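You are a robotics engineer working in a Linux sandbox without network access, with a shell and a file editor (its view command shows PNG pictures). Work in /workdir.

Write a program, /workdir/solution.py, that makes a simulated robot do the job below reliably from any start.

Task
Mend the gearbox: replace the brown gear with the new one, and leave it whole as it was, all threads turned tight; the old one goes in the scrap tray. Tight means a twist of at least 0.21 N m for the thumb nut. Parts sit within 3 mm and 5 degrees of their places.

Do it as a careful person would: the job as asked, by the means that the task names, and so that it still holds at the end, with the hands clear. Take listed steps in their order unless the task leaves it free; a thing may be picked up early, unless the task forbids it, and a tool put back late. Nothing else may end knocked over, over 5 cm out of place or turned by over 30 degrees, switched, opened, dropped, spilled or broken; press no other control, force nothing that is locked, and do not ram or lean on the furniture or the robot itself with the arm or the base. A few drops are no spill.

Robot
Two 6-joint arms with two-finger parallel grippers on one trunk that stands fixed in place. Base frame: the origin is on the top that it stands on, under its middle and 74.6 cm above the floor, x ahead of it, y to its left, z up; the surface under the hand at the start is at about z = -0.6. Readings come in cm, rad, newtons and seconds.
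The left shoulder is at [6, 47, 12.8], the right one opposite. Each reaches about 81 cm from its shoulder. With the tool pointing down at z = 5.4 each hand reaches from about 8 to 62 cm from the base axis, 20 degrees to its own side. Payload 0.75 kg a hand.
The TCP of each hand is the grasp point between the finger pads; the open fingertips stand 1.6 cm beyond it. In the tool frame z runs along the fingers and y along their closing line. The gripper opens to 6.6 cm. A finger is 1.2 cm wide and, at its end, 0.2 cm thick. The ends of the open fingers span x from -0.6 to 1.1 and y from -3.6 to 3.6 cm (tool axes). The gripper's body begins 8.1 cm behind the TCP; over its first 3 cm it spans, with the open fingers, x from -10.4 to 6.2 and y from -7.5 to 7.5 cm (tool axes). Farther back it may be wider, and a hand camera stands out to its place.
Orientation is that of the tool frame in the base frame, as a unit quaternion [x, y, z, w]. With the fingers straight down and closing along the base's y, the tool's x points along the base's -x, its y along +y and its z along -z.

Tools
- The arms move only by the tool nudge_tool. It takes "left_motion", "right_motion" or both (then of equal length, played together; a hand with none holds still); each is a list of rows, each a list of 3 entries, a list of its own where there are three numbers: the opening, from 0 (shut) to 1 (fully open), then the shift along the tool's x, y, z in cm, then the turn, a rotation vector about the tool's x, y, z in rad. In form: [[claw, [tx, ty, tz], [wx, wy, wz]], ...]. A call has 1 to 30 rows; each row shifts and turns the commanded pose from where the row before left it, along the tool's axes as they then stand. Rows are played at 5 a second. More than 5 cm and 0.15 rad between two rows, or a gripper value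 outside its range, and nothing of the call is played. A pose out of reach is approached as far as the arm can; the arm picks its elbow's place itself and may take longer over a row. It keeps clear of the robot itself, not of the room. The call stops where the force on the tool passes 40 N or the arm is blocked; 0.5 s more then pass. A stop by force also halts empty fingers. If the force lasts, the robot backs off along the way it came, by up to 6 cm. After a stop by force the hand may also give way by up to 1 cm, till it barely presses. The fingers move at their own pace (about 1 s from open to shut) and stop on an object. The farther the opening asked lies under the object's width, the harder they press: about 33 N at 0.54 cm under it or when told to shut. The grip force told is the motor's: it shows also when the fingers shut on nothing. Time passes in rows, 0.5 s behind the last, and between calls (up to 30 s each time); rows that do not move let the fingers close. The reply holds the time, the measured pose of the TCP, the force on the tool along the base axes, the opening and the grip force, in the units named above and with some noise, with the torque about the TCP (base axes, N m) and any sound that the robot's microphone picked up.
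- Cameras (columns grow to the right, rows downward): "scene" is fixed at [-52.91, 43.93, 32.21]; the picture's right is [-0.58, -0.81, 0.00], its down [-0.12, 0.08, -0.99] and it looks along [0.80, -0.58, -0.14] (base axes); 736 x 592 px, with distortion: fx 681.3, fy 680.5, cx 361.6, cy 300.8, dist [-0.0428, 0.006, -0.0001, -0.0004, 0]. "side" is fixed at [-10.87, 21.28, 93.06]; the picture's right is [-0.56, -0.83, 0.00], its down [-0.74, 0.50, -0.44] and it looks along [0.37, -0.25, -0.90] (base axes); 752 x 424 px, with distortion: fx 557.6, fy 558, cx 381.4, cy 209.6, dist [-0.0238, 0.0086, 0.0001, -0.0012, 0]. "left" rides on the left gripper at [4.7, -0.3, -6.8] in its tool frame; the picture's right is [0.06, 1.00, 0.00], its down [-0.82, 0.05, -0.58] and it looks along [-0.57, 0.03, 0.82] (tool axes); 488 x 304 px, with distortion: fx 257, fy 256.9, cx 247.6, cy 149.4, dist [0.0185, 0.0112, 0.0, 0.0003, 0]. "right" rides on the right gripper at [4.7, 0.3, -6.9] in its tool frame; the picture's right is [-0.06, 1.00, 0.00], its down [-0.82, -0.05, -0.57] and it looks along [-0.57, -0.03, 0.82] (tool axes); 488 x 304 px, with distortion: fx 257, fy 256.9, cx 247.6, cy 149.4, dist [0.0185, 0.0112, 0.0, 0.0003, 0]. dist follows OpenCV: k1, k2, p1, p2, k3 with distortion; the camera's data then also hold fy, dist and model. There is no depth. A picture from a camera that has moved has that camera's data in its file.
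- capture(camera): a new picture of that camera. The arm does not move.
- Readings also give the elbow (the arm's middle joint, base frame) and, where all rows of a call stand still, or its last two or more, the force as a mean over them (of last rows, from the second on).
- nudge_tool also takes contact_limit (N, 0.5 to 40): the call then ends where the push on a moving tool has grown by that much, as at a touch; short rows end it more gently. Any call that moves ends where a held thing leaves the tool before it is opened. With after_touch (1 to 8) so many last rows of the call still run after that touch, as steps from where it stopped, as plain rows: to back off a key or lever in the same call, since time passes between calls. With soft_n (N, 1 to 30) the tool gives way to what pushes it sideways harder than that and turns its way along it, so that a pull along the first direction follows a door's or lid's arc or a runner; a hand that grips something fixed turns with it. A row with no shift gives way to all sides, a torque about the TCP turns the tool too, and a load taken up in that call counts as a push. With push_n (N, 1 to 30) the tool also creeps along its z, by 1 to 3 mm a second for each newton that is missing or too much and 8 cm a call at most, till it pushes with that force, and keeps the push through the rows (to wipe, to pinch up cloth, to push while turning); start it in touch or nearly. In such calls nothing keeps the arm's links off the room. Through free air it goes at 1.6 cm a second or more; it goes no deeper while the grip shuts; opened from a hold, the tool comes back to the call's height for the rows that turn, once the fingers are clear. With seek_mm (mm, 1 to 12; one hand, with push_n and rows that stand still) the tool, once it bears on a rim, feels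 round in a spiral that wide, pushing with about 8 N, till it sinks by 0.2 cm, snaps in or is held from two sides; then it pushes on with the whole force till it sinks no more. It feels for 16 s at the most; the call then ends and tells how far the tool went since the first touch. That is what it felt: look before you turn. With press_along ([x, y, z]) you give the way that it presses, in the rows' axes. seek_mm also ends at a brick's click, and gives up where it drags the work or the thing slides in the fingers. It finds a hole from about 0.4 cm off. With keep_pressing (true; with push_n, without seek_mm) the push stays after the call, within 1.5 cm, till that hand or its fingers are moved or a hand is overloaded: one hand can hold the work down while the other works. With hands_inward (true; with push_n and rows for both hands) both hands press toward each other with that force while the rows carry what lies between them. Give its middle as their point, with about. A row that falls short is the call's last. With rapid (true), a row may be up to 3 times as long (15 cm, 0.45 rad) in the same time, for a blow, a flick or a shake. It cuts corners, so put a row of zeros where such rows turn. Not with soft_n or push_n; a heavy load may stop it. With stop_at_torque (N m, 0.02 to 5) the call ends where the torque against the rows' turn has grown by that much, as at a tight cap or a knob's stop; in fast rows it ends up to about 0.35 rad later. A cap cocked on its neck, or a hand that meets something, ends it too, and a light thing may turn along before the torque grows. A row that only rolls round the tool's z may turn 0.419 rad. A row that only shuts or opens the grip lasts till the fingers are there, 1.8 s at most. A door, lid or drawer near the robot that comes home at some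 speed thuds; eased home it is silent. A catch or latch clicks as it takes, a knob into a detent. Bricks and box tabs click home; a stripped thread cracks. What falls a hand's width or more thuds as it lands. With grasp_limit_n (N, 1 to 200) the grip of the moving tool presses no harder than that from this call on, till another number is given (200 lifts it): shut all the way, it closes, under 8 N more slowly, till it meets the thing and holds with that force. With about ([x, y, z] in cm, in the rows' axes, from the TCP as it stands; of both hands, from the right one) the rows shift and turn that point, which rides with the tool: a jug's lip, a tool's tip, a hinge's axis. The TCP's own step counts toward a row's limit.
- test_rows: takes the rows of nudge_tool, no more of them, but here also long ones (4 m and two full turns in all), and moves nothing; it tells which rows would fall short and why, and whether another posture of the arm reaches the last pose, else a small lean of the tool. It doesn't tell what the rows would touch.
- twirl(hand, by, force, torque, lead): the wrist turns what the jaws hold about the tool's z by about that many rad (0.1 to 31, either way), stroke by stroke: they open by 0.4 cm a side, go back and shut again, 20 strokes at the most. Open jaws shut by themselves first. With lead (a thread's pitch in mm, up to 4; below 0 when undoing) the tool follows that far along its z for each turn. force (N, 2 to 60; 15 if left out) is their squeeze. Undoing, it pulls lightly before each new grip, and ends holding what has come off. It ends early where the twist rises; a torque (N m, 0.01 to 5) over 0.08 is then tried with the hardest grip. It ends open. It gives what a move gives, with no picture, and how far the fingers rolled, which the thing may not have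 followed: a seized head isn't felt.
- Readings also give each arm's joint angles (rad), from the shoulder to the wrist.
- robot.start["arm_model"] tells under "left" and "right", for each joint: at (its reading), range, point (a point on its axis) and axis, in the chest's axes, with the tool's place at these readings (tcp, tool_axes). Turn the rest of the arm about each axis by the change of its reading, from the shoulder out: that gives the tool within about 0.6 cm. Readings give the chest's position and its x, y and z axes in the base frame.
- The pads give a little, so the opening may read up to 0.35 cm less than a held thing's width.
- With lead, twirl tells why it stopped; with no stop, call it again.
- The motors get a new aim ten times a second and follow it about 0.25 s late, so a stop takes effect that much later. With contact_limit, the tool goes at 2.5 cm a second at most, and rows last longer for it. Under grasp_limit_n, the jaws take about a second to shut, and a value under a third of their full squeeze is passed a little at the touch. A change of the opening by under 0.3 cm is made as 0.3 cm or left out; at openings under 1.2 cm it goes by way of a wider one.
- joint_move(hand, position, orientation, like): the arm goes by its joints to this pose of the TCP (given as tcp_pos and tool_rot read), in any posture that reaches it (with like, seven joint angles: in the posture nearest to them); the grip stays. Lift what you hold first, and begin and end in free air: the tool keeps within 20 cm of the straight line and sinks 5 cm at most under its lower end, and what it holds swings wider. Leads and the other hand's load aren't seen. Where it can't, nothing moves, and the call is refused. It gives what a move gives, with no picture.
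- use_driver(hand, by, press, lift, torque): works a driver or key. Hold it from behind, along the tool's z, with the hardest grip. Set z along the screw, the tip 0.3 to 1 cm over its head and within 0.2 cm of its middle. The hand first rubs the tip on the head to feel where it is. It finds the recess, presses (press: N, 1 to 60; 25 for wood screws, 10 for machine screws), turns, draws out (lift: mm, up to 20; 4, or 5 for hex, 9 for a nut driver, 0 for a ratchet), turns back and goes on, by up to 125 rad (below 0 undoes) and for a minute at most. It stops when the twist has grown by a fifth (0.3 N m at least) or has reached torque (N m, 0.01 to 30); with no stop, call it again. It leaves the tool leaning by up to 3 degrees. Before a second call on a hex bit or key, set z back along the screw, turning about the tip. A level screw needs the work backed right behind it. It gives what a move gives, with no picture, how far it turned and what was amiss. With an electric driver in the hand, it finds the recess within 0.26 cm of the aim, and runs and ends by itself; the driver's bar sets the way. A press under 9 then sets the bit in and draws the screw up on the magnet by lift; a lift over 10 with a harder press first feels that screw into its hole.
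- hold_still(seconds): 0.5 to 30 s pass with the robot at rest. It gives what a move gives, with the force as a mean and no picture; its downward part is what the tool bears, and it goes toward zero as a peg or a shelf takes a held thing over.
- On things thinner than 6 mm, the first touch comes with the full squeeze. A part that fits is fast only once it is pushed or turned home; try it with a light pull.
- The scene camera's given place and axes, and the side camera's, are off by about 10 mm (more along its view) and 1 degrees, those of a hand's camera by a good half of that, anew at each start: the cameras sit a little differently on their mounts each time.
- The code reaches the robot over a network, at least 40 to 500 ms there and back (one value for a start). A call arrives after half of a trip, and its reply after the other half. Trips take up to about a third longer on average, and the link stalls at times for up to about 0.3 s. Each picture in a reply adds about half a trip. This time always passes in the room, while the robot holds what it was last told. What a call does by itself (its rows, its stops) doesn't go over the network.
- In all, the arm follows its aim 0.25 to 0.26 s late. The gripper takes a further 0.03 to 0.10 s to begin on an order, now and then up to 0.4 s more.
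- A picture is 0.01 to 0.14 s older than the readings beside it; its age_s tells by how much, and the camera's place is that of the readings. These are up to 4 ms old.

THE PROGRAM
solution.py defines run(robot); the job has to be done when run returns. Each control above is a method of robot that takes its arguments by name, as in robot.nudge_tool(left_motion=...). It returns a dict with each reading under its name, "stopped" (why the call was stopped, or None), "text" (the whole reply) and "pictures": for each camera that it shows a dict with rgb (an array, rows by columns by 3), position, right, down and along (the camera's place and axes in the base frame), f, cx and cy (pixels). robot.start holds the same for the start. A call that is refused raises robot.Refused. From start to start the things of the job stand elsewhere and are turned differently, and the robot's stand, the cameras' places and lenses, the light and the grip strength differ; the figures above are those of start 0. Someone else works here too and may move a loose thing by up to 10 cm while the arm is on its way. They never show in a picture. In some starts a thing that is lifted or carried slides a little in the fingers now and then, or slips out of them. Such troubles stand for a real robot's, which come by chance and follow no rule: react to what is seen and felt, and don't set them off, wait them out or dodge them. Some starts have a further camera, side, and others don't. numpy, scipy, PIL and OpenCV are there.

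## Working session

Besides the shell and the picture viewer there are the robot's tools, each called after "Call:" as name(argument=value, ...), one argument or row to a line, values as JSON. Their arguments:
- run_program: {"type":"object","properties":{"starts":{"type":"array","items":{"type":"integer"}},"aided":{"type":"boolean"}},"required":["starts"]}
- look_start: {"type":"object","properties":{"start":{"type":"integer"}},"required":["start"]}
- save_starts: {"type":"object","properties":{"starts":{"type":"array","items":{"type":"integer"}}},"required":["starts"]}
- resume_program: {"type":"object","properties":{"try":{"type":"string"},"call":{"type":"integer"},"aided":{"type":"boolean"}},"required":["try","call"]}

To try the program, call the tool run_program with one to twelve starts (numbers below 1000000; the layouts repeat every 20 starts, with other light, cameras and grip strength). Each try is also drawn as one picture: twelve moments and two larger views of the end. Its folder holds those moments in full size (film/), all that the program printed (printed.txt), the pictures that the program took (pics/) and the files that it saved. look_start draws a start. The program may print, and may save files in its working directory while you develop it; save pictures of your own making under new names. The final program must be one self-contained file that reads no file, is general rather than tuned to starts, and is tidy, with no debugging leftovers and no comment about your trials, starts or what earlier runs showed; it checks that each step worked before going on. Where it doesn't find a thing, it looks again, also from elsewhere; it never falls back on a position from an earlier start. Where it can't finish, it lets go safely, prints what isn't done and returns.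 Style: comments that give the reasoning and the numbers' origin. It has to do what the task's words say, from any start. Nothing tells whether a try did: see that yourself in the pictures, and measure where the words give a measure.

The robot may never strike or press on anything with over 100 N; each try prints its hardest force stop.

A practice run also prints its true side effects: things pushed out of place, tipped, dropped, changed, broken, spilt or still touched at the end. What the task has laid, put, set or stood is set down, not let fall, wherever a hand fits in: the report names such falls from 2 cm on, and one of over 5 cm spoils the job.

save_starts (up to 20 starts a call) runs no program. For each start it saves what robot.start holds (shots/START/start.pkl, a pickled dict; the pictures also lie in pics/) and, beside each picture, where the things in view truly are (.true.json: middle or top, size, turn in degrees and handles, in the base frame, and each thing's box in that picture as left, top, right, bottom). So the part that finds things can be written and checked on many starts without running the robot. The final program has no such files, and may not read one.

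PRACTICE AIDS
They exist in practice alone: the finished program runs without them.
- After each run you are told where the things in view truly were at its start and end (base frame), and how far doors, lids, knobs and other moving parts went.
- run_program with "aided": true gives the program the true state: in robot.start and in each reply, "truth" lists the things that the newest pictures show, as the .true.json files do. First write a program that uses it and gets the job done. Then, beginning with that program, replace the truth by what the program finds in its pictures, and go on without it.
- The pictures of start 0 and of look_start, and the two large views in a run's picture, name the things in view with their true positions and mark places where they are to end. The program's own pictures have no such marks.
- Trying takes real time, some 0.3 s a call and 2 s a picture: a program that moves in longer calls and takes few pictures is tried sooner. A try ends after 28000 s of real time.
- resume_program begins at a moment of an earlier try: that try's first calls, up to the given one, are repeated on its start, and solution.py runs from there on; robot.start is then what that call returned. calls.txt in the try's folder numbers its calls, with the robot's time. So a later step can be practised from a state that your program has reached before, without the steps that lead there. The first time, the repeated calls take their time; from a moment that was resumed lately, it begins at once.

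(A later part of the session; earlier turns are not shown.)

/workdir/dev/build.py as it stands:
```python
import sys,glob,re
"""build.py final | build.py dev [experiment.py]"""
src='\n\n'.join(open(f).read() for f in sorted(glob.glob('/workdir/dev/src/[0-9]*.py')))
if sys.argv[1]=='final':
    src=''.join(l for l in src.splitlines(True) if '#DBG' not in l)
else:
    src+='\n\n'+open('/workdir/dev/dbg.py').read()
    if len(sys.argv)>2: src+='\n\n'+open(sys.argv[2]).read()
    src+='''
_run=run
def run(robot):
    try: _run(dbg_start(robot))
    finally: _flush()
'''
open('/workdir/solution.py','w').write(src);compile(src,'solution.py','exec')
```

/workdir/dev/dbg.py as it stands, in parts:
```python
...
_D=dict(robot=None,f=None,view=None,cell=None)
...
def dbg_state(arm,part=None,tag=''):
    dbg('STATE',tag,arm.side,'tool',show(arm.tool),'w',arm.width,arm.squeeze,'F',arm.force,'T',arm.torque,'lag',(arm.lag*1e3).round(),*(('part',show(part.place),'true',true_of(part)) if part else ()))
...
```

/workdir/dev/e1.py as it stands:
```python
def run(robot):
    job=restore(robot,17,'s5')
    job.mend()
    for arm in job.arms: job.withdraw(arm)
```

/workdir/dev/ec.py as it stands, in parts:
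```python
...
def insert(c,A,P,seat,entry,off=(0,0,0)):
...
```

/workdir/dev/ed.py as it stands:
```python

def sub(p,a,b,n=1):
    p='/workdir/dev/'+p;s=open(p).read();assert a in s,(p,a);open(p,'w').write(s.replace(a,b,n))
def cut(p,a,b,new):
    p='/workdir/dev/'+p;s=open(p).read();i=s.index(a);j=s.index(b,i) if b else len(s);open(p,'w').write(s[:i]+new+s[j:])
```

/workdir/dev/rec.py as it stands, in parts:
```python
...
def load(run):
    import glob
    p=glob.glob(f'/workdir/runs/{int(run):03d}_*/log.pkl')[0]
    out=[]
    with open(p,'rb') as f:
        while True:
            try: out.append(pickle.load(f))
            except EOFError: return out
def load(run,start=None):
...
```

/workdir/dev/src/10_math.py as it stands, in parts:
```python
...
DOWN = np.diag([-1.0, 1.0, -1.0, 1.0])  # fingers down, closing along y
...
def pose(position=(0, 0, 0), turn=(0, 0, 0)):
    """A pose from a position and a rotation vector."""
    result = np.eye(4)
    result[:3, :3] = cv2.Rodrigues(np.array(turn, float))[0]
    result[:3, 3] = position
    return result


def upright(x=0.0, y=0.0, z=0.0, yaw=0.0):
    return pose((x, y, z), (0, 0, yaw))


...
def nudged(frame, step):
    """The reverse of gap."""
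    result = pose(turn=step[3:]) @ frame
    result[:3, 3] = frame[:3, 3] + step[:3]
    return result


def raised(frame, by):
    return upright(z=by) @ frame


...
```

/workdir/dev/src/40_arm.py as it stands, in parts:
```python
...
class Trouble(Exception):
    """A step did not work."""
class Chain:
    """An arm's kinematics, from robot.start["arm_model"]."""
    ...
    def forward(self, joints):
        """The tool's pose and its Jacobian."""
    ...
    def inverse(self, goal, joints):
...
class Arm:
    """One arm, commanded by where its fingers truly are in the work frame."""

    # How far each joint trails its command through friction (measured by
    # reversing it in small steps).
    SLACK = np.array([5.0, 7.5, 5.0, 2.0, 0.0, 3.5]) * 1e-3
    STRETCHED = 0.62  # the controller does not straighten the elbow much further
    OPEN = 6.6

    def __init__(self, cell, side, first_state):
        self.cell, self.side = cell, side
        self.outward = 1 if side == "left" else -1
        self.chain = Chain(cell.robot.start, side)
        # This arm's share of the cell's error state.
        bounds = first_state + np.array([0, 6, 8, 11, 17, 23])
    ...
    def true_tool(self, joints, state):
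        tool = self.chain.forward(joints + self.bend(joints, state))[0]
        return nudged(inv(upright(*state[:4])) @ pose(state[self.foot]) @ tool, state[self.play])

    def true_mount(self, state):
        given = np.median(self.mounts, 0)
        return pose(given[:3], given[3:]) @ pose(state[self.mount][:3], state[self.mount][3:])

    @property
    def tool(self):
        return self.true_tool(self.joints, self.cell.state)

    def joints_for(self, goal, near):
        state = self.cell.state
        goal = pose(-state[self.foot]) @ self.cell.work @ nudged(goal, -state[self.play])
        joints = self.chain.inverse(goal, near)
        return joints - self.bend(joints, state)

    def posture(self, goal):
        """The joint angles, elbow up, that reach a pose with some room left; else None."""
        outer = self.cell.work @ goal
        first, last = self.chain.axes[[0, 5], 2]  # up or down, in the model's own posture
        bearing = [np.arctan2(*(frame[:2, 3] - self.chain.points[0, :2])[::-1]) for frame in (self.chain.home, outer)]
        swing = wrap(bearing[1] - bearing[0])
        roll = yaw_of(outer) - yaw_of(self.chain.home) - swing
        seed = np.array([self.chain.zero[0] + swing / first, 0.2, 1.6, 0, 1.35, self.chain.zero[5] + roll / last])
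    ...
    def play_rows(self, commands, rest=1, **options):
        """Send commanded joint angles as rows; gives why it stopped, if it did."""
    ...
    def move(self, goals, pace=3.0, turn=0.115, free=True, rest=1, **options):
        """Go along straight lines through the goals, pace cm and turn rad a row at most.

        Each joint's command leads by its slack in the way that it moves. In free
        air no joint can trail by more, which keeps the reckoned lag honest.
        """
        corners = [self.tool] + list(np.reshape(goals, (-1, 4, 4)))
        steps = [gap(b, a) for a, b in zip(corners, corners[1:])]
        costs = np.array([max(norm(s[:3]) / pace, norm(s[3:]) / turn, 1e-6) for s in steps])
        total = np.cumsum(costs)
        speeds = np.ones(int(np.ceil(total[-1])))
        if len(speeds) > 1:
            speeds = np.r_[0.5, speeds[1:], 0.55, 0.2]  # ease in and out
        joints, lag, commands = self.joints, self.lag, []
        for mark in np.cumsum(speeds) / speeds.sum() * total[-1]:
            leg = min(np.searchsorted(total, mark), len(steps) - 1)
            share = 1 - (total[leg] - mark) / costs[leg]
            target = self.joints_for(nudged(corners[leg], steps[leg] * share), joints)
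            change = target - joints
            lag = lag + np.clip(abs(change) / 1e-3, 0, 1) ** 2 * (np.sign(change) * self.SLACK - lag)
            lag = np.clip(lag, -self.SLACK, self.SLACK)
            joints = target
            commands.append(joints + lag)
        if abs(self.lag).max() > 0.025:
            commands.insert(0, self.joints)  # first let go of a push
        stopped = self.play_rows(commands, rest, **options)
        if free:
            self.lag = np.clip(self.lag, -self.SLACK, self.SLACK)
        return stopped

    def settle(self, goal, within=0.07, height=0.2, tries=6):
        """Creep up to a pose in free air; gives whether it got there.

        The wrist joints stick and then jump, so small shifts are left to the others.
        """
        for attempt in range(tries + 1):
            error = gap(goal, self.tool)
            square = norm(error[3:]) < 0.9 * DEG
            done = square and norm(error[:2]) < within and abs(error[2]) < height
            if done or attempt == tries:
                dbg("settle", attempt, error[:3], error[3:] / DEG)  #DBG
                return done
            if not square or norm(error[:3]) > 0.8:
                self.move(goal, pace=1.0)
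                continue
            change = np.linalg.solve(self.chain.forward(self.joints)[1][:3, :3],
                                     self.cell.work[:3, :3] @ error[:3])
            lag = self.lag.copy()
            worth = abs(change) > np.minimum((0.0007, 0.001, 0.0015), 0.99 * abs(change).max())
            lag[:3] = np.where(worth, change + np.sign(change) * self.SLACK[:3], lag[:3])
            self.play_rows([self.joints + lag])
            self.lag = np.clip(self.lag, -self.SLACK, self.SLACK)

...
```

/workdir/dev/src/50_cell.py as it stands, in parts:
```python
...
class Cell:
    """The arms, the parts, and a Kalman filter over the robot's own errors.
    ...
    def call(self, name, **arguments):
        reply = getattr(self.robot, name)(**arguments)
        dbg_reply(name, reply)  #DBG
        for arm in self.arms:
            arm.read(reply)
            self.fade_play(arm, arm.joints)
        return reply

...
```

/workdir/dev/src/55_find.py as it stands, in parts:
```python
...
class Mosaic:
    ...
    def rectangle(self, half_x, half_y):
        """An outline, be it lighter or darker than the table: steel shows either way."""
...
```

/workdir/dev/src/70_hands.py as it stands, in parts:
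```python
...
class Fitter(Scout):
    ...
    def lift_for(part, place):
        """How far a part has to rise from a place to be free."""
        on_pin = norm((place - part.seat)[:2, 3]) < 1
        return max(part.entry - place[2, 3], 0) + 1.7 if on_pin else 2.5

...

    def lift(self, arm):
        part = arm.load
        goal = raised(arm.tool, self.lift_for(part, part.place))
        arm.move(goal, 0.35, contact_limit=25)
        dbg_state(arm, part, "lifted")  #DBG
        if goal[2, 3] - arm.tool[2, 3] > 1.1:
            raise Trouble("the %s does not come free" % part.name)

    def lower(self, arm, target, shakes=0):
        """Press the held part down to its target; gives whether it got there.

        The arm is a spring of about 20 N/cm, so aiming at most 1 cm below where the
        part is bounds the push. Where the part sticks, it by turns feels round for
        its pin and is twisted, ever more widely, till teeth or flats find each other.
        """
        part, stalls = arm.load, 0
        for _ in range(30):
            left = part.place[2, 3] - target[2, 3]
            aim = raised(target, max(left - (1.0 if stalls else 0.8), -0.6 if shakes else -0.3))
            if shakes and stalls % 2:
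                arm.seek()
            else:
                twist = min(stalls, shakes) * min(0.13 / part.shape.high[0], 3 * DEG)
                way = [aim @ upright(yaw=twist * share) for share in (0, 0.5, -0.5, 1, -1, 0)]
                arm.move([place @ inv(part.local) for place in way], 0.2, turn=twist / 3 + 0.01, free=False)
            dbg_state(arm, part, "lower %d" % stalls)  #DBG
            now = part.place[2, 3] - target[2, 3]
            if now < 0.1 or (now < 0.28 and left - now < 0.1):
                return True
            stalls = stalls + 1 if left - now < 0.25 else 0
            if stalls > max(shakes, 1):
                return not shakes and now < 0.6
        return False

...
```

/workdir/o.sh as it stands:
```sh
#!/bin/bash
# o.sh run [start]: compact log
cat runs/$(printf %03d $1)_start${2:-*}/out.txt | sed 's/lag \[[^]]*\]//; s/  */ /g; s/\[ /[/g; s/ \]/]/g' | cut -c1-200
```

```bash
cd /workdir/dev && cat > k2.py <<'E'
from off import *
run,start,side=int(sys.argv[1]),int(sys.argv[2]),sys.argv[3];lo,hi=int(sys.argv[4]),int(sys.argv[5])
log=load(run,start);st=log[0][2]
ch=Chain(st,side)
rd=lambda r:pose(r[side+'_tcp_pos'],Rotation.from_quat(r[side+'_tool_rot']).as_rotvec())
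cmd=rd(st);q0=np.zeros(6);qc0=np.zeros(6)
np.set_printoptions(precision=1)
for n,(name,k,r) in enumerate(log):
    if name!='nudge_tool' or side+'_motion' not in k: continue
    for _,t,w in k[side+'_motion']: cmd=cmd@pose(t,w)
    q=ch.inverse(rd(r),np.array(r[side+'_joint angles'])[Chain.JOINTS]);qc=ch.inverse(cmd,q)
    J=ch.forward(q)[1].copy();J[:3]/=100
    tau=J.T@np.r_[r[side+'_wrist_force'],r[side+'_torque']]
    f=lambda a:' '.join('%4d'%round(np.clip(x,-999,999)) for x in a)
    if lo<=n<=hi: print(n,'dq',f((q-q0)*1e3),'| lag',f((qc-q)*1e3),'| tau',f(tau*100),'| lev',f(J[2,1:3]*100),*[x[:5] for x in k if 'motion' not in x])
    q0,qc0=q,qc
E
python3 k2.py 17 2 right 0 400; python3 k2.py 17 2 left 325 356
```

```text
2 dq  564 -558  999   17  999  569 | lag   18    8   -3  -15    7   15 | tau    1   -1 -124   11  -73    8 | lev  -18  -29
12 dq  518  925 -971  334  206  667 | lag    5   12   -8    3    1    6 | tau   -5   49  139  -26  115   -4 | lev  -41  -25
14 dq -241   26  -73 -195   16 -323 | lag   -1    9  -10   -6    2   -1 | tau   33   89  184    1  126    9 | lev  -42  -25
16 dq -289 -357  535   59   -6 -278 | lag   -1   -4   -1   -5    4   -2 | tau    2   -4 -160   17  -93   12 | lev  -30  -23
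18 dq  611 -312  330  121 -192  623 | lag    6    7   -3    5    6    4 | tau  -37   18 -105   -7  -64   -5 | lev  -24  -27
20 dq -166  928 -814   -7 -461 -363 | lag   -5    4   -4    1   -6   -7 | tau   68  101  229    0  193   13 | lev  -57  -34
22 dq  105 -188  441 -324 -383 -999 | lag    5  -18   10    5   -8   -9 | tau  -21  -41 -246    0 -174    8 | lev  -56  -37
24 dq  -68  238 -421  297  223  999 | lag   -7    1    6    6  -13    2 | tau   23  103  234  -26  194   -6 | lev  -60  -36
26 dq -442 -999  999 -276  511 -950 | lag   13   16   -6  -13    7   12 | tau   27  -22 -106   40  -46    4 | lev  -18  -30
34 dq  731  844 -336  178 -396  708 | lag    1   10  -13    9    5   -2 | tau    0   66  206  -33  125   -6 | lev  -42  -29
36 dq -670  400 -656  -57  367 -622 | lag   -2   11  -14  -10    2   -6 | tau   60  103  248   11  183    8 | lev  -50  -27
38 dq  -52 -999  955 -145   55  -81 | lag   16    8   -1  -13    2   12 | tau   14  -12 -129   20  -55    7 | lev  -18  -30
274 dq   29  999 -999  133  -29   60 | lag    9    5   -5   -7   -2    2 | tau   13   80  223  -16  180   -5 | lev  -50  -27
276 dq  -11 -999  999 -134   31  -43 | lag   12    7   -1  -12    4    9 | tau    7   10 -144   15  -78    4 | lev  -18  -30
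299 dq  653  999 -505   -6 -619   49 | lag    6    7   -7    2   -5    2 | tau    3   73  219  -10  145  -10 | lev  -50  -29
301 dq    3   18    0   -2  -27    1 | lag    3    6    7    7  -11   -6 | tau  -34  -98  -16  -15   33    0 | lev  -51  -29
302 dq    0   -1    3    0   -9    0 | lag    3   -6    4    7   -2   -6 | tau  -28  -15  -78  -11  -55    7 | lev  -51  -29
303 dq    0    2    5    1   -1   -3 | lag   -4  -17    6    6   -1   -3 | tau  -25   -4 -210   -5 -166    3 | lev  -51  -29
304 dq    0   -8    2   -2    5    1 | lag   -5  -22    4    7   -6   -4 | tau  -13   25  -92   -2  -89    2 | lev  -51  -29
305 dq   -1   -8    0    3   -3   -4 | lag   -5  -17   -8    5   -3   -1 | tau   33  172   90   13   -6    4 | lev  -51  -29
307 dq    0   20    9    5  -47    1 | lag   -7    7   15    4   -9   -2 | tau   20 -104  -71    6   -6    0 | lev  -51  -29
308 dq   -4   12   22   -1  -15   -4 | lag   -5    8    7    1   -1   -1 | tau   49 -210  -54   31   34    5 | lev  -51  -28
309 dq    1    0    0   -5    0    1 | lag    3   -8    3    6    0   -2 | tau  -16  -45 -147   -7  -89    8 | lev  -51  -28
310 dq    0    0    0    0    0    0 | lag    5  -11    3    6    0   -3 | tau  -26   32  -44  -12  -53   -2 | lev  -51  -28
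311 dq    1    0    0   -1    2    2 | lag    5  -12    3    7   -2   -5 | tau   -3   60  -33   -3  -57   -1 | lev  -51  -28
312 dq    2    0    0    0    0   -1 | lag    4  -13    3    7   -2   -4 | tau  -20  -34  -69   -4  -37    3 | lev  -51  -28
314 dq    0  -25  -21    2   62   -1 | lag    4  -20   -6    5    0   -3 | tau   -1  149   79    3   -7    2 | lev  -50  -29 conta
315 dq -579  -24    2   30    0 -999 | lag   -7    4   12   -7   -9   -8 | tau   -7 -104 -101    0  -27   11 | lev  -51  -29
317 dq   -3   20   25  -19  -44  -12 | lag   -7    7    6   -8   -1    3 | tau   14 -124  -95   12  -16    5 | lev  -50  -29
318 dq   -1   10    8    3  -11    4 | lag   -4   10    9  -11   -4   11 | tau   14 -289 -149  -13    4  -10 | lev  -50  -28
319 dq    0    0    0    0    0    2 | lag   -4    6    9   -8   -1    1 | tau    3 -216 -142    0  -20    7 | lev  -50  -28
320 dq    0    1   -1    2    2   -1 | lag   -4    5   10   -9   -3    3 | tau    8  -95  -52    7   -4    6 | lev  -50  -28
321 dq    1  -28  -28    0   77    1 | lag   -4  -19  -10   -8    0    2 | tau  -21  135   79   -7   -2    2 | lev  -50  -29
323 dq  -56   72 -521  126  591  999 | lag   -4    5   -8   -8    1    7 | tau   32   40  175    5  155   -7 | lev  -50  -27
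325 dq  -14 -999  999 -137   38  -26 | lag    6    8   -1  -11    2    1 | tau    5   10 -122   17  -86    6 | lev  -18  -30
326 dq  155  765  -88   92 -523  117 | lag   12   -9  -23   -8   26   22 | tau  -12   35  182  -28  114  -10 | lev  -37  -25
328 dq  150  272 -430    5  124  173 | lag   10   -6  -22   -2   26   11 | tau  -19   44  197  -21  135   -7 | lev  -46  -27
330 dq  551  241 -240 -131  -96  999 | lag    9   -1  -25    5   20    7 | tau  -70   95  242  -25  182   -7 | lev  -53  -29
332 dq    1    0   33    9  -52    2 | lag   10   -8   -8   11   20   -1 | tau  -18  -76  -67   -9  -17    2 | lev  -53  -29
333 dq    2    0   15    4   -2   -1 | lag   11  -10   -7    6   21    0 | tau  -37  -71  -93  -21  -42   -1 | lev  -53  -29
335 dq    1   26   29    4  -50    0 | lag    7   -3    2    6   15   -7 | tau  -10 -287 -199   -2  -38   10 | lev  -53  -28
336 dq    0    0    1    2   -1   -9 | lag   -1  -15    1    4   16    3 | tau   35  -79 -114   11  -61    6 | lev  -53  -28
337 dq    0   -1    1   -1   -2    0 | lag   -5  -18   -1    5   18    2 | tau   20 -273 -275    7 -107   -1 | lev  -53  -28
338 dq    0    0    0    0    0    0 | lag   -8  -22    3    5   19    2 | tau   75 -255 -314   19 -154    2 | lev  -53  -28
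339 dq    0    0    0    0    0    0 | lag  -12  -26    4    5   19    2 | tau  134 -206 -288   45 -158    1 | lev  -53  -28
340 dq   -7   -3    6    2   -3   -1 | lag   -5  -23   -2    3   22    4 | tau   51 -137 -230   23 -135    5 | lev  -53  -28
342 dq    0  -20  -16   -4   51    3 | lag   -5  -31  -30    8   32    0 | tau   46  178   85   19  -17   -1 | lev  -52  -28 conta
343 dq -576 -449  575    7 -149 -999 | lag   -2  -29  -10   -8   31    2 | tau    5   17 -192   12 -135    7 | lev  -41  -27
345 dq   -3    2   33   -2  -47  -16 | lag    5   -9   -3   -8   22    3 | tau   -4  -62  -90    9  -27    9 | lev  -41  -27
346 dq    0   10    5   -1   -6    1 | lag   12   -7   -7   -7   28    3 | tau  -20  -90  -79   -5  -10    4 | lev  -41  -27
347 dq    4    3   -3    3    2   -4 | lag   16   -9  -11  -10   26    7 | tau  -27  -39  -20   -9   12    7 | lev  -41  -27
348 dq    4   -2    3    0   -1   -1 | lag   14  -21  -15  -10   27    8 | tau  -16   30  -53    1  -48   10 | lev  -41  -27
349 dq    0    0    1   -1   -4    1 | lag    3  -21  -18   -9   32    8 | tau   28   55   -6   18  -28    3 | lev  -41  -27
351 dq    0    2   -3    1    5   -1 | lag    2  -25  -16  -10   27    8 | tau   -9   81    8    8  -35    8 | lev  -41  -27
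352 dq    0   -2    3    0   -1    0 | lag    0  -25  -18  -10   28    8 | tau   34   82   17   27  -34    7 | lev  -41  -27
353 dq   -1    1   -2   -3   -3    1 | lag   -1  -26  -20   -7   31    7 | tau   13   70   -2    4  -29   -6 | lev  -41  -27
354 dq   -1    8    5   -2  -14   10 | lag    5   -9   -1  -11   22   14 | tau    8 -270 -222    1  -20   -9 | lev  -41  -27
355 dq    0   -2    3   -1   -5    0 | lag   10   -1    3  -10   14   14 | tau  -52 -560 -339  -22   44   -2 | lev  -41  -27
356 dq    1   -5    8   -2  -11    1 | lag    0   -5   -2   -7   19   10 | tau   24 -382 -229   10   26   -8 | lev  -41  -27
```

```bash
cd /workdir/dev && python3 - <<'E'
from ed import *
cut('src/70_hands.py','    def lift(self, arm','    def lower(','''    def lift(self, arm):
        part = arm.load
        goal = raised(arm.tool, self.lift_for(part, part.place))
        for _ in range(3):
            arm.move(goal, 0.35, contact_limit=25)
            dbg_state(arm, part, "lifted")  #DBG
            if goal[2, 3] - arm.tool[2, 3] < 0.8:
                return
        raise Trouble("the %s does not come free" % part.name)

''')
sub('src/40_arm.py','''        stopped = self.play_rows(commands, rest, **options)
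        if free:
''','''        _before = self.joints, self.lag  #DBG
        stopped = self.play_rows(commands, rest, **options)
        dbg_joints(self, _before, commands, free and not stopped)  #DBG
        if free:
''')
sub('src/40_arm.py','''            self.play_rows([self.joints + lag])
''','''            _before = self.joints, self.lag  #DBG
            self.play_rows([self.joints + lag])
            dbg_joints(self, _before, [_before[0] + lag], True)  #DBG
''')
open('dbg.py','a').write('''def dbg_joints(arm,before,commands,free):
    with open('joints.pkl','ab') as f: _pickle.dump((_D['robot'].n,arm.side,before[0],before[1],np.array(commands),arm.joints,free,arm.chain.forward(arm.joints)[1],arm.force),f)
''')
E
python3 build.py dev e1.py
```

```text
(no output)
```

Call:
resume_program(
  try="017_start2",
  call=324,
  aided=true,
)

```text
start 2: the program crashed; ended at 852 s after 12 calls; force stops 0; side effects: none; picture: runs/020_start2/film.png
truly, at the start (base frame, cm): brass pinion middle [32.4, 20.0, 3.2], turned -85.0 degrees; large gear middle [33.4, 9.9, 1.8], turned -85.0 degrees; new gear middle [12.8, -6.1, 0.4], turned -29.0 degrees; bridge bar middle [32.9, 14.5, 3.6], turned -85.0 degrees; hand wheel middle [32.4, 20.0, 7.0], turned -85.0 degrees; thumb nut middle [32.0, 25.2, 5.0], turned -85.0 degrees; thumb nut middle [33.9, 3.7, 5.0], turned -85.0 degrees; brown gear middle [32.8, 15.9, 1.8], turned -85.0 degrees; scrap top [44.8, -15.7, -0.4], turned 70.0 degrees; scrap tray middle [44.8, -15.7, 0.4], turned 70.0 degrees; leaflet middle [57.7, 27.6, 12.4], turned -75.0 degrees
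truly, at the end (base frame, cm): brass pinion middle [32.4, 20.0, 3.2], turned -85.0 degrees; large gear middle [33.4, 9.9, 1.8], turned -85.0 degrees; new gear middle [12.8, -6.1, 0.4], turned -29.0 degrees; bridge bar middle [42.9, 16.4, -0.3], turned -85.0 degrees; hand wheel middle [20.4, 19.3, 1.8], turned -25.0 degrees; thumb nut middle [31.1, 35.5, 0.0], turned 35.0 degrees; thumb nut middle [22.4, 9.5, 0.0], turned 156.0 degrees; brown gear middle [44.9, -15.8, 0.8], turned 101.0 degrees; scrap top [44.8, -15.7, -0.4], turned 70.0 degrees; scrap tray middle [44.8, -15.7, 0.4], turned 70.0 degrees
Traceback (most recent call last):
  File "solution.py", line 1749, in run
    try: _run(dbg_start(robot))
         ~~~~^^^^^^^^^^^^^^^^^^
  File "solution.py", line 1744, in run
    job.mend()
    ~~~~~~~~^^
  File "solution.py", line 1647, in mend
    step(part)
    ~~~~^^^^^^
  File "solution.py", line 1617, in refit
    arm = self.fetch(part, part.seat)
  File "solution.py", line 1571, in fetch
    self.pick_up(arm, part, turn)
    ~~~~~~~~~~~~^^^^^^^^^^^^^^^^^
  File "solution.py", line 1563, in pick_up
    self.take(arm, part, turn)
    ~~~~~~~~~^^^^^^^^^^^^^^^^^
  File "solution.py", line 1280, in take
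    raise Trouble("the hand does not get to the %s" % part.name)
<run_path>.Trouble: the hand does not get to the new gear
```

```bash
cd /workdir && ./o.sh 20 2 | grep -v -e learn -e spot -e settle | tail -n +8 | sed 's/ w [0-9. ]*F/ F/; s/STATE //; s/tool \[[^]]*\]//' | cut -c1-170 | head -120
```

```text
(no output)
```

```bash
cd /workdir && ./o.sh 20 2 | tail -n 8 | cut -c1-170; cat > dev/j1.py <<'E'
import pickle,sys,glob,numpy as np
def J(run,start='*'):
    out=[]
    with open(glob.glob(f'/workdir/runs/{int(run):03d}_start{start}/joints.pkl')[0],'rb') as f:
        while True:
            try: out.append(pickle.load(f))
            except EOFError: return out
if __name__=='__main__':
  f=lambda a:' '.join('%4d'%round(np.clip(x,-999,999)) for x in a*1e3)
  for n,side,q0,l0,C,q,free,Jm,F in J(sys.argv[1],sys.argv[2]):
    if int(sys.argv[3])<=n<=int(sys.argv[4]): print(n,side[0],'F' if free else ' ','dc',f(C[-1]-q0-l0),'| dq',f(q-q0),'| lag',f(C[-1]-q),'|',F,q[2].round(2))
E
python3 dev/j1.py 20 2 320 400; python3 -c "
import sys;sys.path.insert(0,'dev')
from rec import load
for n,k,r in load(20,2)[7:]: print(n,r.get('left_tcp_pos'),r['text'].split('chest axes')[-1][55:200])"
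```

```text
[327] learn [3] px 4 hits 225 share 0.99 [-0.03 -0.01 0.01] [-0.11 0.02 -0.11]
[327] locate pinion hits 37 share 0.64 [-5.49 0.05 1.41 0.18 0.29] true [-5.55 -0.05 1.42 -0.05 0.]
[329] learn [3] px 4 hits 250 share 0.97 [0. 0.01 -0.01] [-0.01 -0.04 -0.12]
[329] locate large gear hits 173 share 0.83 [4.61 0.01 1.47 -0.03 0.23] true [4.6 0.06 1.42 -0.05 0.]
[329] plan new gear left 0.287 135.0 True
[331] learn [3] px 5 hits 22 share 1.00 [-0. -0. -0.01] [-0.13 -0.03 -0.]
[331] locate new gear hits 159 share 0.81 [18.58 -21.96 -0.05 1.9 0.57] true [18.72 -21.87 0.02 55.95 0.]
[336] settle 4 [0.16 0.04 0.37] [0.09 -0.2 0.01]
325 r F dc  -17 -999  997 -139   44  -43 | dq  -21 -999  999 -133   36  -38 | lag    2   16   -4   -8    8   -1 | [1.6 2.6 3.1] 1.83
326 l F dc  161  771 -111   97 -527  125 | dq  154  762  -89   92 -529  124 | lag   13   16  -22    2    2    5 | [-3.7  3.5 -0.4] 1.71
328 l F dc  150  269 -422   13  127  158 | dq  150  273 -425    8  128  162 | lag    5    3   -1    6   -2   -1 | [-3.6  5.6 -1.4] 1.28
330 l F dc  553  235 -230 -124 -110  999 | dq  551  240 -237 -129  -98  999 | lag    6   -2    5    7  -12    7 | [-0.2  8.7  0. ] 1.04
332 l F dc    1   -2   44   10  -52    1 | dq    4    1   28    1  -52    5 | lag    3   -5   21   11    0    0 | [ 0.2 -1.6  1.7] 1.07
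333 l F dc  -10   -4   16    9    0   -7 | dq    0   -1   27   10  -10   -1 | lag   -7   -8   -6    1   10   -7 | [ 0.1 -5.4  0.4] 1.1
334 l F dc   -2   -6   -2    0    0    0 | dq   -2    0    0    4    1   -2 | lag   -5  -14   -7   -3   -1   -1 | [ 0.2 -4.6  0.4] 1.1
335 l F dc   -2   -6   -2    0    0    0 | dq    0   -2    4   -2   -1   -2 | lag   -7  -11  -12    0    1    0 | [-0.4 -0.9 -1.2] 1.1
336 l F dc   -1   -4   -5    0    0    0 | dq    0    1   -2   -2    2    0 | lag   -6  -13   -8    2   -2    0 | [ 0.3 -2.3 -1.6] 1.1
capture None 
nudge_tool [14.07, -5.64, 4.68] 
nudge_tool [13.83, -5.15, 3.95] 
nudge_tool [13.84, -5.14, 3.94] 
nudge_tool [13.85, -5.07, 3.94] 
nudge_tool [13.9, -5.08, 3.94] 
```

```bash
cd /workdir/dev && cat > e2.py <<'E'
def run(robot):
    c=Cell(robot);A=c.arms[0];R=c.arms[1];rng=np.random.default_rng(_D['start'])
    R.move([upright(21,y,31)@DOWN for y in (R.reading[1,3],-37)])
    out=[]
    for p in ((26,22,14),(27,0,14)):
        A.move(upright(*p)@DOWN,rest=2);cmd=A.joints+A.lag;mid=cmd.copy()
        steps=[-40]+[5]*9+[-5]*9+[25,25,3,3,-25,-25,-3,-3,12,12,12,12,-12,-12,-12,-12]
        for k,s in enumerate(steps):
            cmd=cmd+s*1e-3*np.array([.7,1,.8,.5,-.5,.6])
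            A.play_rows([cmd]);q=A.joints
            if abs(s)>20:
                c.call('hold_still',seconds=1.0);A.lag=cmd-A.joints
            out.append(np.r_[cmd-mid,q-mid,A.joints-mid,A.force,A.torque])
    np.save('id.npy',out)
E
python3 build.py dev e2.py
```

```text
(no output)
```

Call:
run_program(
  starts=[0,1,2,5],
)

```text
start 0: the program ran to its end; ended at 99 s after 83 calls; force stops 0; side effects: none; picture: runs/021_start0/film.png
truly, at the start (base frame, cm): brass pinion middle [21.2, 15.6, 3.5], turned -87.0 degrees; large gear middle [21.7, 5.5, 2.0], turned -87.0 degrees; new gear middle [10.6, -13.8, 0.6], turned 84.0 degrees; bridge bar middle [21.4, 10.1, 3.9], turned -87.0 degrees; hand wheel middle [21.2, 15.6, 7.2], turned -87.0 degrees; thumb nut middle [20.9, 20.9, 5.2], turned -87.0 degrees; thumb nut middle [21.9, -0.7, 5.2], turned -87.0 degrees; brown gear middle [21.4, 11.5, 2.0], turned -87.0 degrees; scrap top [26.9, -12.6, -0.2], turned 104.0 degrees; leaflet middle [49.2, 11.8, 12.7], turned -75.0 degrees; scrap tray middle [26.9, -12.6, 0.7], turned 104.0 degrees
truly, at the end (base frame, cm): brass pinion middle [21.2, 15.6, 3.5], turned -87.0 degrees; large gear middle [21.7, 5.5, 2.0], turned -87.0 degrees; new gear middle [10.6, -13.8, 0.6], turned 84.0 degrees; bridge bar middle [21.4, 10.1, 3.9], turned -87.0 degrees; hand wheel middle [21.2, 15.6, 7.2], turned -87.0 degrees; thumb nut middle [20.9, 20.9, 5.2], turned -87.0 degrees; thumb nut middle [21.9, -0.7, 5.2], turned -87.0 degrees; brown gear middle [21.4, 11.5, 2.0], turned -87.0 degrees; scrap top [26.9, -12.6, -0.2], turned 104.0 degrees; scrap tray middle [26.9, -12.6, 0.7], turned 104.0 degrees; leaflet middle [49.2, 11.8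, 12.7], turned -75.0 degrees

start 1: the program ran to its end; ended at 99 s after 83 calls; force stops 0; side effects: none; picture: runs/021_start1/film.png
truly, at the start (base frame, cm): brass pinion middle [10.7, 2.2, 3.2], turned -91.0 degrees; large gear middle [10.5, -7.9, 1.7], turned -91.0 degrees; new gear middle [20.9, -14.7, 0.3], turned -25.0 degrees; bridge bar middle [10.6, -3.3, 3.6], turned -91.0 degrees; hand wheel middle [10.7, 2.2, 6.9], turned -91.0 degrees; thumb nut middle [10.7, 7.5, 4.9], turned -91.0 degrees; thumb nut middle [10.5, -14.1, 4.9], turned -91.0 degrees; brown gear middle [10.6, -1.9, 1.7], turned -91.0 degrees; scrap top [3.2, -27.9, -0.5], turned -173.0 degrees; oil can middle [48.9, -53.8, 8.4], turned -79.0 degrees; leaflet middle [43.9, 7.6, 12.4], turned -92.0 degrees
truly, at the end (base frame, cm): brass pinion middle [10.7, 2.2, 3.2], turned -91.0 degrees; large gear middle [10.5, -7.9, 1.7], turned -91.0 degrees; new gear middle [20.9, -14.7, 0.3], turned -25.0 degrees; bridge bar middle [10.6, -3.3, 3.6], turned -91.0 degrees; hand wheel middle [10.7, 2.2, 6.9], turned -91.0 degrees; thumb nut middle [10.7, 7.5, 4.9], turned -91.0 degrees; thumb nut middle [10.5, -14.1, 4.9], turned -91.0 degrees; brown gear middle [10.6, -1.9, 1.7], turned -91.0 degrees; scrap top [3.2, -27.9, -0.5], turned -173.0 degrees; leaflet middle [43.9, 7.6, 12.4], turned -92.0 degrees; scrap tray middle [3.2, -27.9, 0.4], turned -173.0 degrees; oil can middle [48.9, -53.8, 8.4], turned -79.0 degrees

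start 2: the program ran to its end; ended at 113 s after 83 calls; force stops 0; side effects: none; picture: runs/021_start2/film.png
truly, at the start (base frame, cm): brass pinion middle [32.4, 20.0, 3.2], turned -85.0 degrees; large gear middle [33.4, 9.9, 1.8], turned -85.0 degrees; new gear middle [12.8, -6.1, 0.4], turned -29.0 degrees; bridge bar middle [32.9, 14.5, 3.6], turned -85.0 degrees; hand wheel middle [32.4, 20.0, 7.0], turned -85.0 degrees; thumb nut middle [32.0, 25.2, 5.0], turned -85.0 degrees; thumb nut middle [33.9, 3.7, 5.0], turned -85.0 degrees; brown gear middle [32.8, 15.9, 1.8], turned -85.0 degrees; scrap top [44.8, -15.7, -0.4], turned 70.0 degrees; scrap tray middle [44.8, -15.7, 0.4], turned 70.0 degrees; leaflet middle [57.7, 27.6, 12.4], turned -75.0 degrees
truly, at the end (base frame, cm): brass pinion middle [32.4, 20.0, 3.2], turned -85.0 degrees; large gear middle [33.4, 9.9, 1.8], turned -85.0 degrees; new gear middle [12.8, -6.1, 0.4], turned -29.0 degrees; bridge bar middle [32.9, 14.5, 3.6], turned -85.0 degrees; hand wheel middle [32.4, 20.0, 7.0], turned -85.0 degrees; thumb nut middle [32.0, 25.2, 5.0], turned -85.0 degrees; thumb nut middle [33.9, 3.7, 5.0], turned -85.0 degrees; brown gear middle [32.8, 15.9, 1.8], turned -85.0 degrees; scrap top [44.8, -15.7, -0.4], turned 70.0 degrees; scrap tray middle [44.8, -15.7, 0.4], turned 70.0 degrees; leaflet middle [57.7, 27.6, 12.4], turned -75.0 degrees

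start 5: the program ran to its end; ended at 95 s after 83 calls; force stops 0; side effects: none; picture: runs/021_start5/film.png
truly, at the start (base frame, cm): brass pinion middle [22.9, 12.4, 3.3], turned -86.0 degrees; large gear middle [23.6, 2.4, 1.8], turned -86.0 degrees; new gear middle [8.8, 0.9, 0.4], turned -169.0 degrees; bridge bar middle [23.3, 7.0, 3.7], turned -86.0 degrees; hand wheel middle [22.9, 12.4, 7.0], turned -86.0 degrees; thumb nut middle [22.5, 17.7, 5.0], turned -86.0 degrees; thumb nut middle [24.1, -3.8, 5.0], turned -86.0 degrees; brown gear middle [23.2, 8.4, 1.8], turned -86.0 degrees; scrap top [14.4, -18.6, -0.4], turned -16.0 degrees; leaflet middle [43.8, 20.6, 12.5], turned -80.0 degrees; scrap tray middle [14.4, -18.6, 0.5], turned -16.0 degrees
truly, at the end (base frame, cm): brass pinion middle [22.9, 12.4, 3.3], turned -86.0 degrees; large gear middle [23.6, 2.4, 1.8], turned -86.0 degrees; new gear middle [8.8, 0.9, 0.4], turned -169.0 degrees; bridge bar middle [23.3, 7.0, 3.7], turned -86.0 degrees; hand wheel middle [22.9, 12.4, 7.0], turned -86.0 degrees; thumb nut middle [22.5, 17.7, 5.0], turned -86.0 degrees; thumb nut middle [24.1, -3.8, 5.0], turned -86.0 degrees; brown gear middle [23.2, 8.4, 1.8], turned -86.0 degrees; scrap top [14.4, -18.6, -0.4], turned -16.0 degrees; leaflet middle [43.8, 20.6, 12.5], turned -80.0 degrees; scrap tray middle [14.4, -18.6, 0.5], turned -16.0 degrees
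```

```bash
cd /workdir && python3 - <<'E'
import numpy as np,glob,cv2
fs=sorted(glob.glob('runs/021_*/id.npy'));W=200
im=np.full((W*len(fs),W*6,3),255,np.uint8)
for i,f in enumerate(fs):
    D=np.load(f)*1e3;n=len(D)//2
    for j in range(6):
        cv2.rectangle(im,(j*W,i*W),(j*W+W,i*W+W),(0,0,0))
        for t in range(-40,41,10):
            cv2.line(im,(j*W,i*W+100-t*2*2//2),(j*W+W,i*W+100-t*2),(225,225,225));cv2.line(im,(j*W+100+t*2,i*W),(j*W+100+t*2,i*W+W),(225,225,225))
        for h,col in((0,(255,0,0)),(1,(0,0,255))):
            d=D[h*n:h*n+n];x=d[:,j]-d[:,j].mean();y=d[:,6+j]-d[:,6+j].mean();y2=d[:,12+j]-d[:,6+j].mean()
            P=np.c_[j*W+100+x*3,i*W+100-y*3].astype(np.int32);cv2.polylines(im,[P],False,col,1,cv2.LINE_AA)
            for p,e in zip(P,y2): cv2.circle(im,tuple(p),2,col,-1);cv2.line(im,tuple(p),(p[0],int(i*W+100-e*3)),(0,160,0),2)
cv2.imwrite('v/s.png',im);print(fs)
E
```

```text
['runs/021_start0/id.npy', 'runs/021_start1/id.npy', 'runs/021_start2/id.npy', 'runs/021_start5/id.npy']
```

View /workdir/v/s.png

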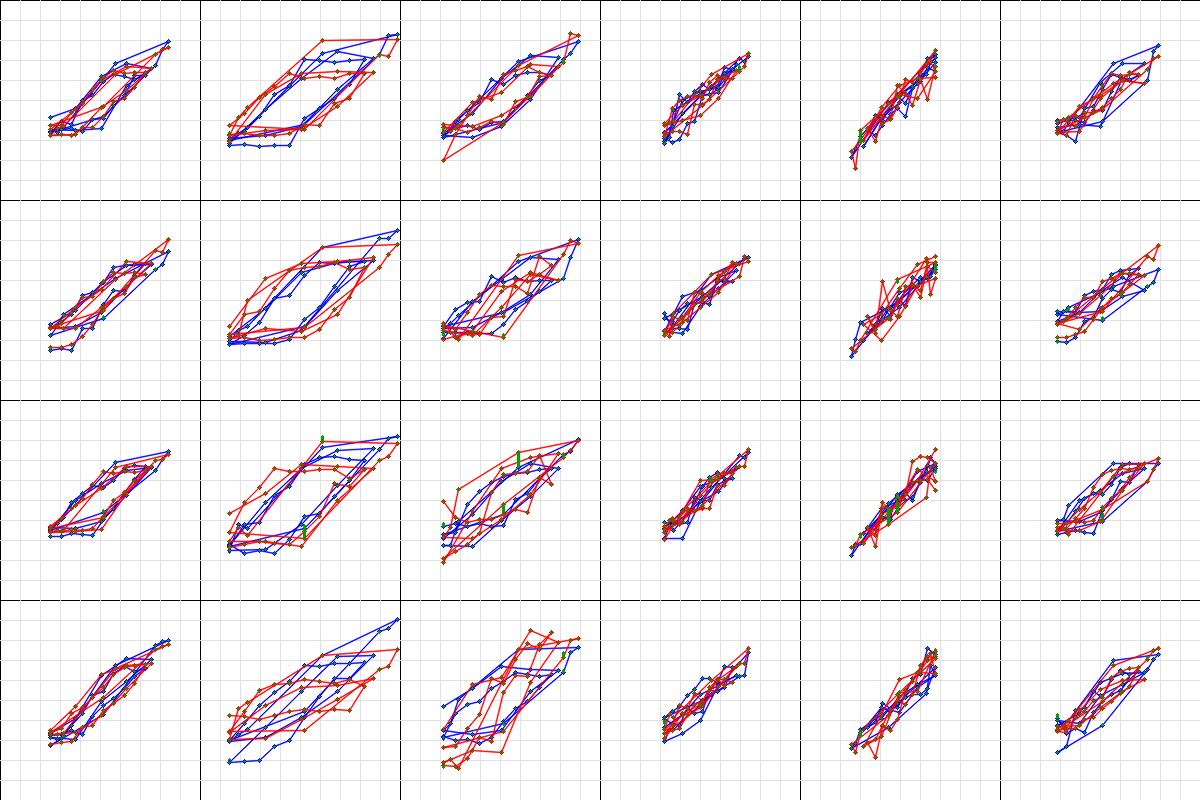

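```bash
cd /workdir && python3 - <<'E'
import numpy as np,glob
np.set_printoptions(precision=1,suppress=True,linewidth=200)
f=lambda a:' '.join('%4d'%round(x) for x in a)
D=np.load('runs/021_start5/id.npy')*1e3;n=len(D)//2
for d in D[n:]: print(f(d[:6]),'|',f(d[6:12]),'|',f(d[:6]-d[6:12]),'|',d[18:21]/1e3)
for fn in sorted(glob.glob('runs/021_*/id.npy')):
  D=np.load(fn)*1e3
  for h in(0,1):
    d=D[h*n:h*n+n];out=[]
    for j in range(6):
        best=[]
        for s in np.arange(0,20,.5):
            q=d[0,j]+s*(1 if j!=4 else -1);Q=[]
            for c in d[:,j]: q=np.clip(q,c-s,c+s);Q.append(q)
            best.append((np.std(d[:,6+j]-Q),s))
        out.append(min(best))
    print(fn[5:15],np.array(out).T[1],np.array(out).T[0])
E
```

```text
 -28  -40  -32  -20   20  -24 |  -25   -6  -43  -22   25  -14 |   -3  -34   11    2   -5  -10 | [ 2.  -4.5 -0.9]
 -24  -35  -28  -18   18  -21 |  -25   -6  -43  -21   24  -14 |    0  -29   15    3   -6   -7 | [ 1.6 -1.8 -1.7]
 -21  -30  -24  -15   15  -18 |  -24   -7  -41  -20   21  -13 |    3  -23   17    5   -6   -5 | [ 0.9 -1.8 -1.1]
 -17  -25  -20  -12   13  -15 |  -20   -6  -34  -15   17  -10 |    2  -19   14    3   -4   -5 | [ 0.3  1.4 -0.7]
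 -14  -20  -16  -10   10  -12 |  -19   -5  -35  -12   14  -10 |    5  -15   19    2   -4   -2 | [ 1.2 -1.7  0. ]
 -10  -15  -12   -8    8   -9 |  -14   -4  -19  -11    4   -7 |    4  -11    7    3    3   -2 | [ 1.2 -2.2  1.2]
  -7  -10   -8   -5    5   -6 |  -12   -4  -13   -7    1   -4 |    5   -6    5    2    4   -2 | [ 2.3 -4.2  2.6]
  -3   -5   -4   -2    3   -3 |   -9   -4  -13   -4    2   -2 |    6   -1    9    1    1   -1 | [-0.9 -0.3  0.4]
   0    0    0    0    0    0 |   -5   -4   -3   -4   -8    1 |    5    4    3    4    8   -1 | [ 1.9 -1.   2.3]
   4    5    4    3   -2    3 |    1    4    1   -5   -3    7 |    2    1    3    7    1   -4 | [-0.5  2.1  1. ]
   0    0    0    0    0    0 |    1    6   -4   -6   -2    7 |   -1   -6    4    6    2   -7 | [ 1.2 -2.7  1.5]
  -3   -5   -4   -2    3   -3 |    0    5   -2   -4    2    6 |   -4  -10   -2    1    0   -9 | [-1.6  2.2 -0.9]
  -7  -10   -8   -5    5   -6 |   -2    5   -8   -6    8    4 |   -5  -15    0    1   -3  -10 | [-1.5  4.1 -2. ]
 -10  -15  -12   -8    8   -9 |   -6    6  -16  -11   11   -3 |   -4  -21    4    3   -3   -6 | [ 0.2 -0.3 -1.5]
 -14  -20  -16  -10   10  -12 |  -10    5  -14   -8    9   -4 |   -4  -25   -2   -2    1   -8 | [-0.1 -0.3 -2.2]
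 -17  -25  -20  -12   13  -15 |  -13    4  -26  -13   13   -8 |   -4  -29    6    1    0   -7 | [ 2.1 -4.6 -0.8]
 -21  -30  -24  -15   15  -18 |  -15    2  -31  -12   22  -10 |   -6  -32    7   -3   -7   -8 | [-0.9 -0.1 -3. ]
 -24  -35  -28  -18   18  -21 |  -20   -4  -37  -19   25  -15 |   -4  -31    9    1   -8   -6 | [ 2.  -4.5 -1.1]
 -28  -40  -32  -20   20  -24 |  -21  -11  -37  -22   25  -14 |   -7  -29    5    2   -5  -10 | [ 2.2 -4.3 -0.4]
 -10  -15  -12   -8    8   -9 |  -10  -11  -32  -12   13   -4 |   -1   -4   20    5   -5   -5 | [ 1.  -2.   2.6]
   7   10    8    5   -5    6 |    6   10   -7    2    0   10 |    1    0   15    3   -5   -4 | [-0.6  2.   0.8]
   9   13   10    7   -6    8 |    7   10   -1    2   -7   13 |    2    3   12    5    0   -5 | [ 0.7 -0.5  1.9]
  11   16   13    8   -8   10 |    8   16   -1    7   -4   13 |    3    0   14    1   -4   -4 | [-0.7  2.3  1.2]
  -6   -9   -7   -5    4   -5 |    0   14   -4   -4    6    7 |   -6  -23   -3   -1   -1  -13 | [ 0.6  1.  -1.5]
 -24  -34  -27  -17   17  -20 |  -22   -2  -44  -16   25  -11 |   -2  -32   17   -1   -8  -10 | [ 1.4 -3.2 -1.1]
 -26  -37  -30  -19   18  -22 |  -22   -4  -41  -15   26  -13 |   -4  -33   12   -3   -8   -9 | [ 0.5 -2.1 -2.4]
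 -28  -40  -32  -20   20  -24 |  -22  -14  -42  -20   20  -13 |   -6  -26   10    0    0  -11 | [ 2.5 -5.5  0.1]
 -20  -28  -22  -14   14  -17 |  -21  -14  -38  -16   20  -12 |    2  -14   16    2   -6   -5 | [ 1.4 -2.   1.1]
 -11  -16  -13   -8    8  -10 |  -16   -7  -39  -13   18   -6 |    4   -9   26    5  -10   -3 | [ 0.4 -1.4  1.5]
  -3   -4   -3   -2    2   -2 |   -7    0  -15   -6    6   -1 |    4   -4   12    4   -4   -1 | [-1.3  4.   0.5]
   6    8    6    4   -4    5 |    2    7   -2    1   -5    3 |    4    1    8    3    1    2 | [ 0.3 -1.6  1.5]
  -3   -4   -3   -2    2   -2 |    1    4    2   -4   -1    3 |   -4   -8   -5    2    3   -5 | [-1.1  1.4 -1.5]
 -11  -16  -13   -8    8  -10 |   -2    3  -14  -12   13   -1 |   -9  -19    1    4   -5   -9 | [-1.9  2.9 -2.8]
 -20  -28  -22  -14   14  -17 |  -13   -3  -16  -15   14   -7 |   -7  -25   -6    1    0  -10 | [ 0.2 -1.6 -2.7]
 -28  -40  -32  -20   20  -24 |  -21  -12  -31  -23   27  -14 |   -7  -28   -1    3   -7  -10 | [-0.4  0.6 -3.7]
021_start0 [6.  9.  7.5 1.5 0.  3.5] [1.9 1.3 1.6 2.9 2.4 3.2]
021_start0 [ 5.5 13.5  6.5  2.5  0.   3.5] [1.3 1.4 2.7 2.1 3.7 2.4]
021_start1 [5.  9.  8.5 2.5 0.  5.5] [2.4 1.6 2.1 2.3 1.9 3.6]
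021_start1 [ 4.5 12.5  6.5  1.   0.   4. ] [1.8 2.5 4.  1.9 4.3 1.5]
021_start2 [6.5 8.5 7.  1.5 0.  5. ] [1.5 1.7 2.2 2.  2.  2.4]
021_start2 [ 6.  12.   6.5  1.5  0.   4. ] [1.4 3.2 5.2 2.1 3.9 2.1]
021_start5 [3.5 7.5 9.  2.5 1.5 3.5] [2.  2.9 2.5 2.8 2.7 2.9]
021_start5 [ 4.  16.   4.   1.5  0.   3. ] [1.7 2.8 6.3 1.9 4.1 1.8]
```

```bash
cd /workdir/dev && python3 - <<'E'
from ed import *
cut('src/40_arm.py','    # How far each joint trails','    STRETCHED','')
sub('src/40_arm.py','''    def joints_for(self''','''    @property
    def slack(self):
        """How far each joint trails its command through friction.

        Measured by reversing the joints in small steps; the shoulder's grows with its load.
        """
        lever = abs(self.chain.forward(self.joints)[1][2, 1])
        return np.array([5.0, 0.25 * lever, 6.5, 2.0, 0.0, 4.0]) * 1e-3

    def joints_for(self''')
cut('src/40_arm.py','        joints, lag, commands = self.joints','    def settle(','''        began = joints = self.joints
        lag, slack, commands = self.lag, self.slack, []
        for mark in np.cumsum(speeds) / speeds.sum() * total[-1]:
            leg = min(np.searchsorted(total, mark), len(steps) - 1)
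            share = 1 - (total[leg] - mark) / costs[leg]
            target = self.joints_for(nudged(corners[leg], steps[leg] * share), joints)
            change = target - joints
            lag = lag + np.clip(abs(change) / 1e-3, 0, 1) ** 2 * (np.sign(change) * slack - lag)
            lag, joints = np.clip(lag, -slack, slack), target
            commands.append(joints + lag)
        if abs(self.lag).max() > 0.03:
            commands.insert(0, self.joints)  # first let go of a push
        _before = self.joints, self.lag  #DBG
        stopped = self.play_rows(commands, rest, **options)
        dbg_joints(self, _before, commands, free and not stopped)  #DBG
        if free and not stopped:
            dragged = (self.joints - began) * np.sign(lag) > 0.05
            self.lag = np.where(dragged, np.sign(lag) * self.slack, np.clip(self.lag, -self.slack, self.slack))
        return stopped

''')
sub('src/40_arm.py','np.sign(change) * self.SLACK[:3]','np.sign(change) * self.slack[:3]')
sub('src/40_arm.py','np.clip(self.lag, -self.SLACK, self.SLACK)','np.clip(self.lag, -self.slack, self.slack)')
E
grep -n SLACK src/*; python3 build.py dev e1.py
```

```text
(no output)
```

Call:
resume_program(
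  try="017_start2",
  call=324,
  aided=true,
)

```text
start 2: the program ran to its end; ended at 1690 s after 342 calls; force stops 0; side effects: none; picture: runs/022_start2/film.png
truly, at the start (base frame, cm): brass pinion middle [32.4, 20.0, 3.2], turned -85.0 degrees; large gear middle [33.4, 9.9, 1.8], turned -85.0 degrees; new gear middle [12.8, -6.1, 0.4], turned -29.0 degrees; bridge bar middle [32.9, 14.5, 3.6], turned -85.0 degrees; hand wheel middle [32.4, 20.0, 7.0], turned -85.0 degrees; thumb nut middle [32.0, 25.2, 5.0], turned -85.0 degrees; thumb nut middle [33.9, 3.7, 5.0], turned -85.0 degrees; brown gear middle [32.8, 15.9, 1.8], turned -85.0 degrees; scrap top [44.8, -15.7, -0.4], turned 70.0 degrees; scrap tray middle [44.8, -15.7, 0.4], turned 70.0 degrees; leaflet middle [57.7, 27.6, 12.4], turned -75.0 degrees
truly, at the end (base frame, cm): brass pinion middle [32.4, 19.9, 3.2], turned -84.0 degrees; large gear middle [33.4, 9.9, 1.8], turned -85.0 degrees; new gear middle [32.8, 15.9, 1.8], turned -155.0 degrees; bridge bar middle [33.0, 14.4, 3.6], turned -85.0 degrees; hand wheel middle [32.4, 19.9, 7.0], turned -83.0 degrees; thumb nut middle [32.0, 25.2, 5.0], turned -172.0 degrees; thumb nut middle [33.9, 3.7, 5.0], turned -175.0 degrees; brown gear middle [44.9, -15.8, 0.8], turned 101.0 degrees; scrap top [44.8, -15.7, -0.4], turned 70.0 degrees; scrap tray middle [44.8, -15.7, 0.4], turned 70.0 degrees; leaflet middle [57.7, 27.6, 12.4], turned -75.0 degrees
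thumb nut tightened to 0.37 N m
thumb nut tightened to 0.34 N m
```

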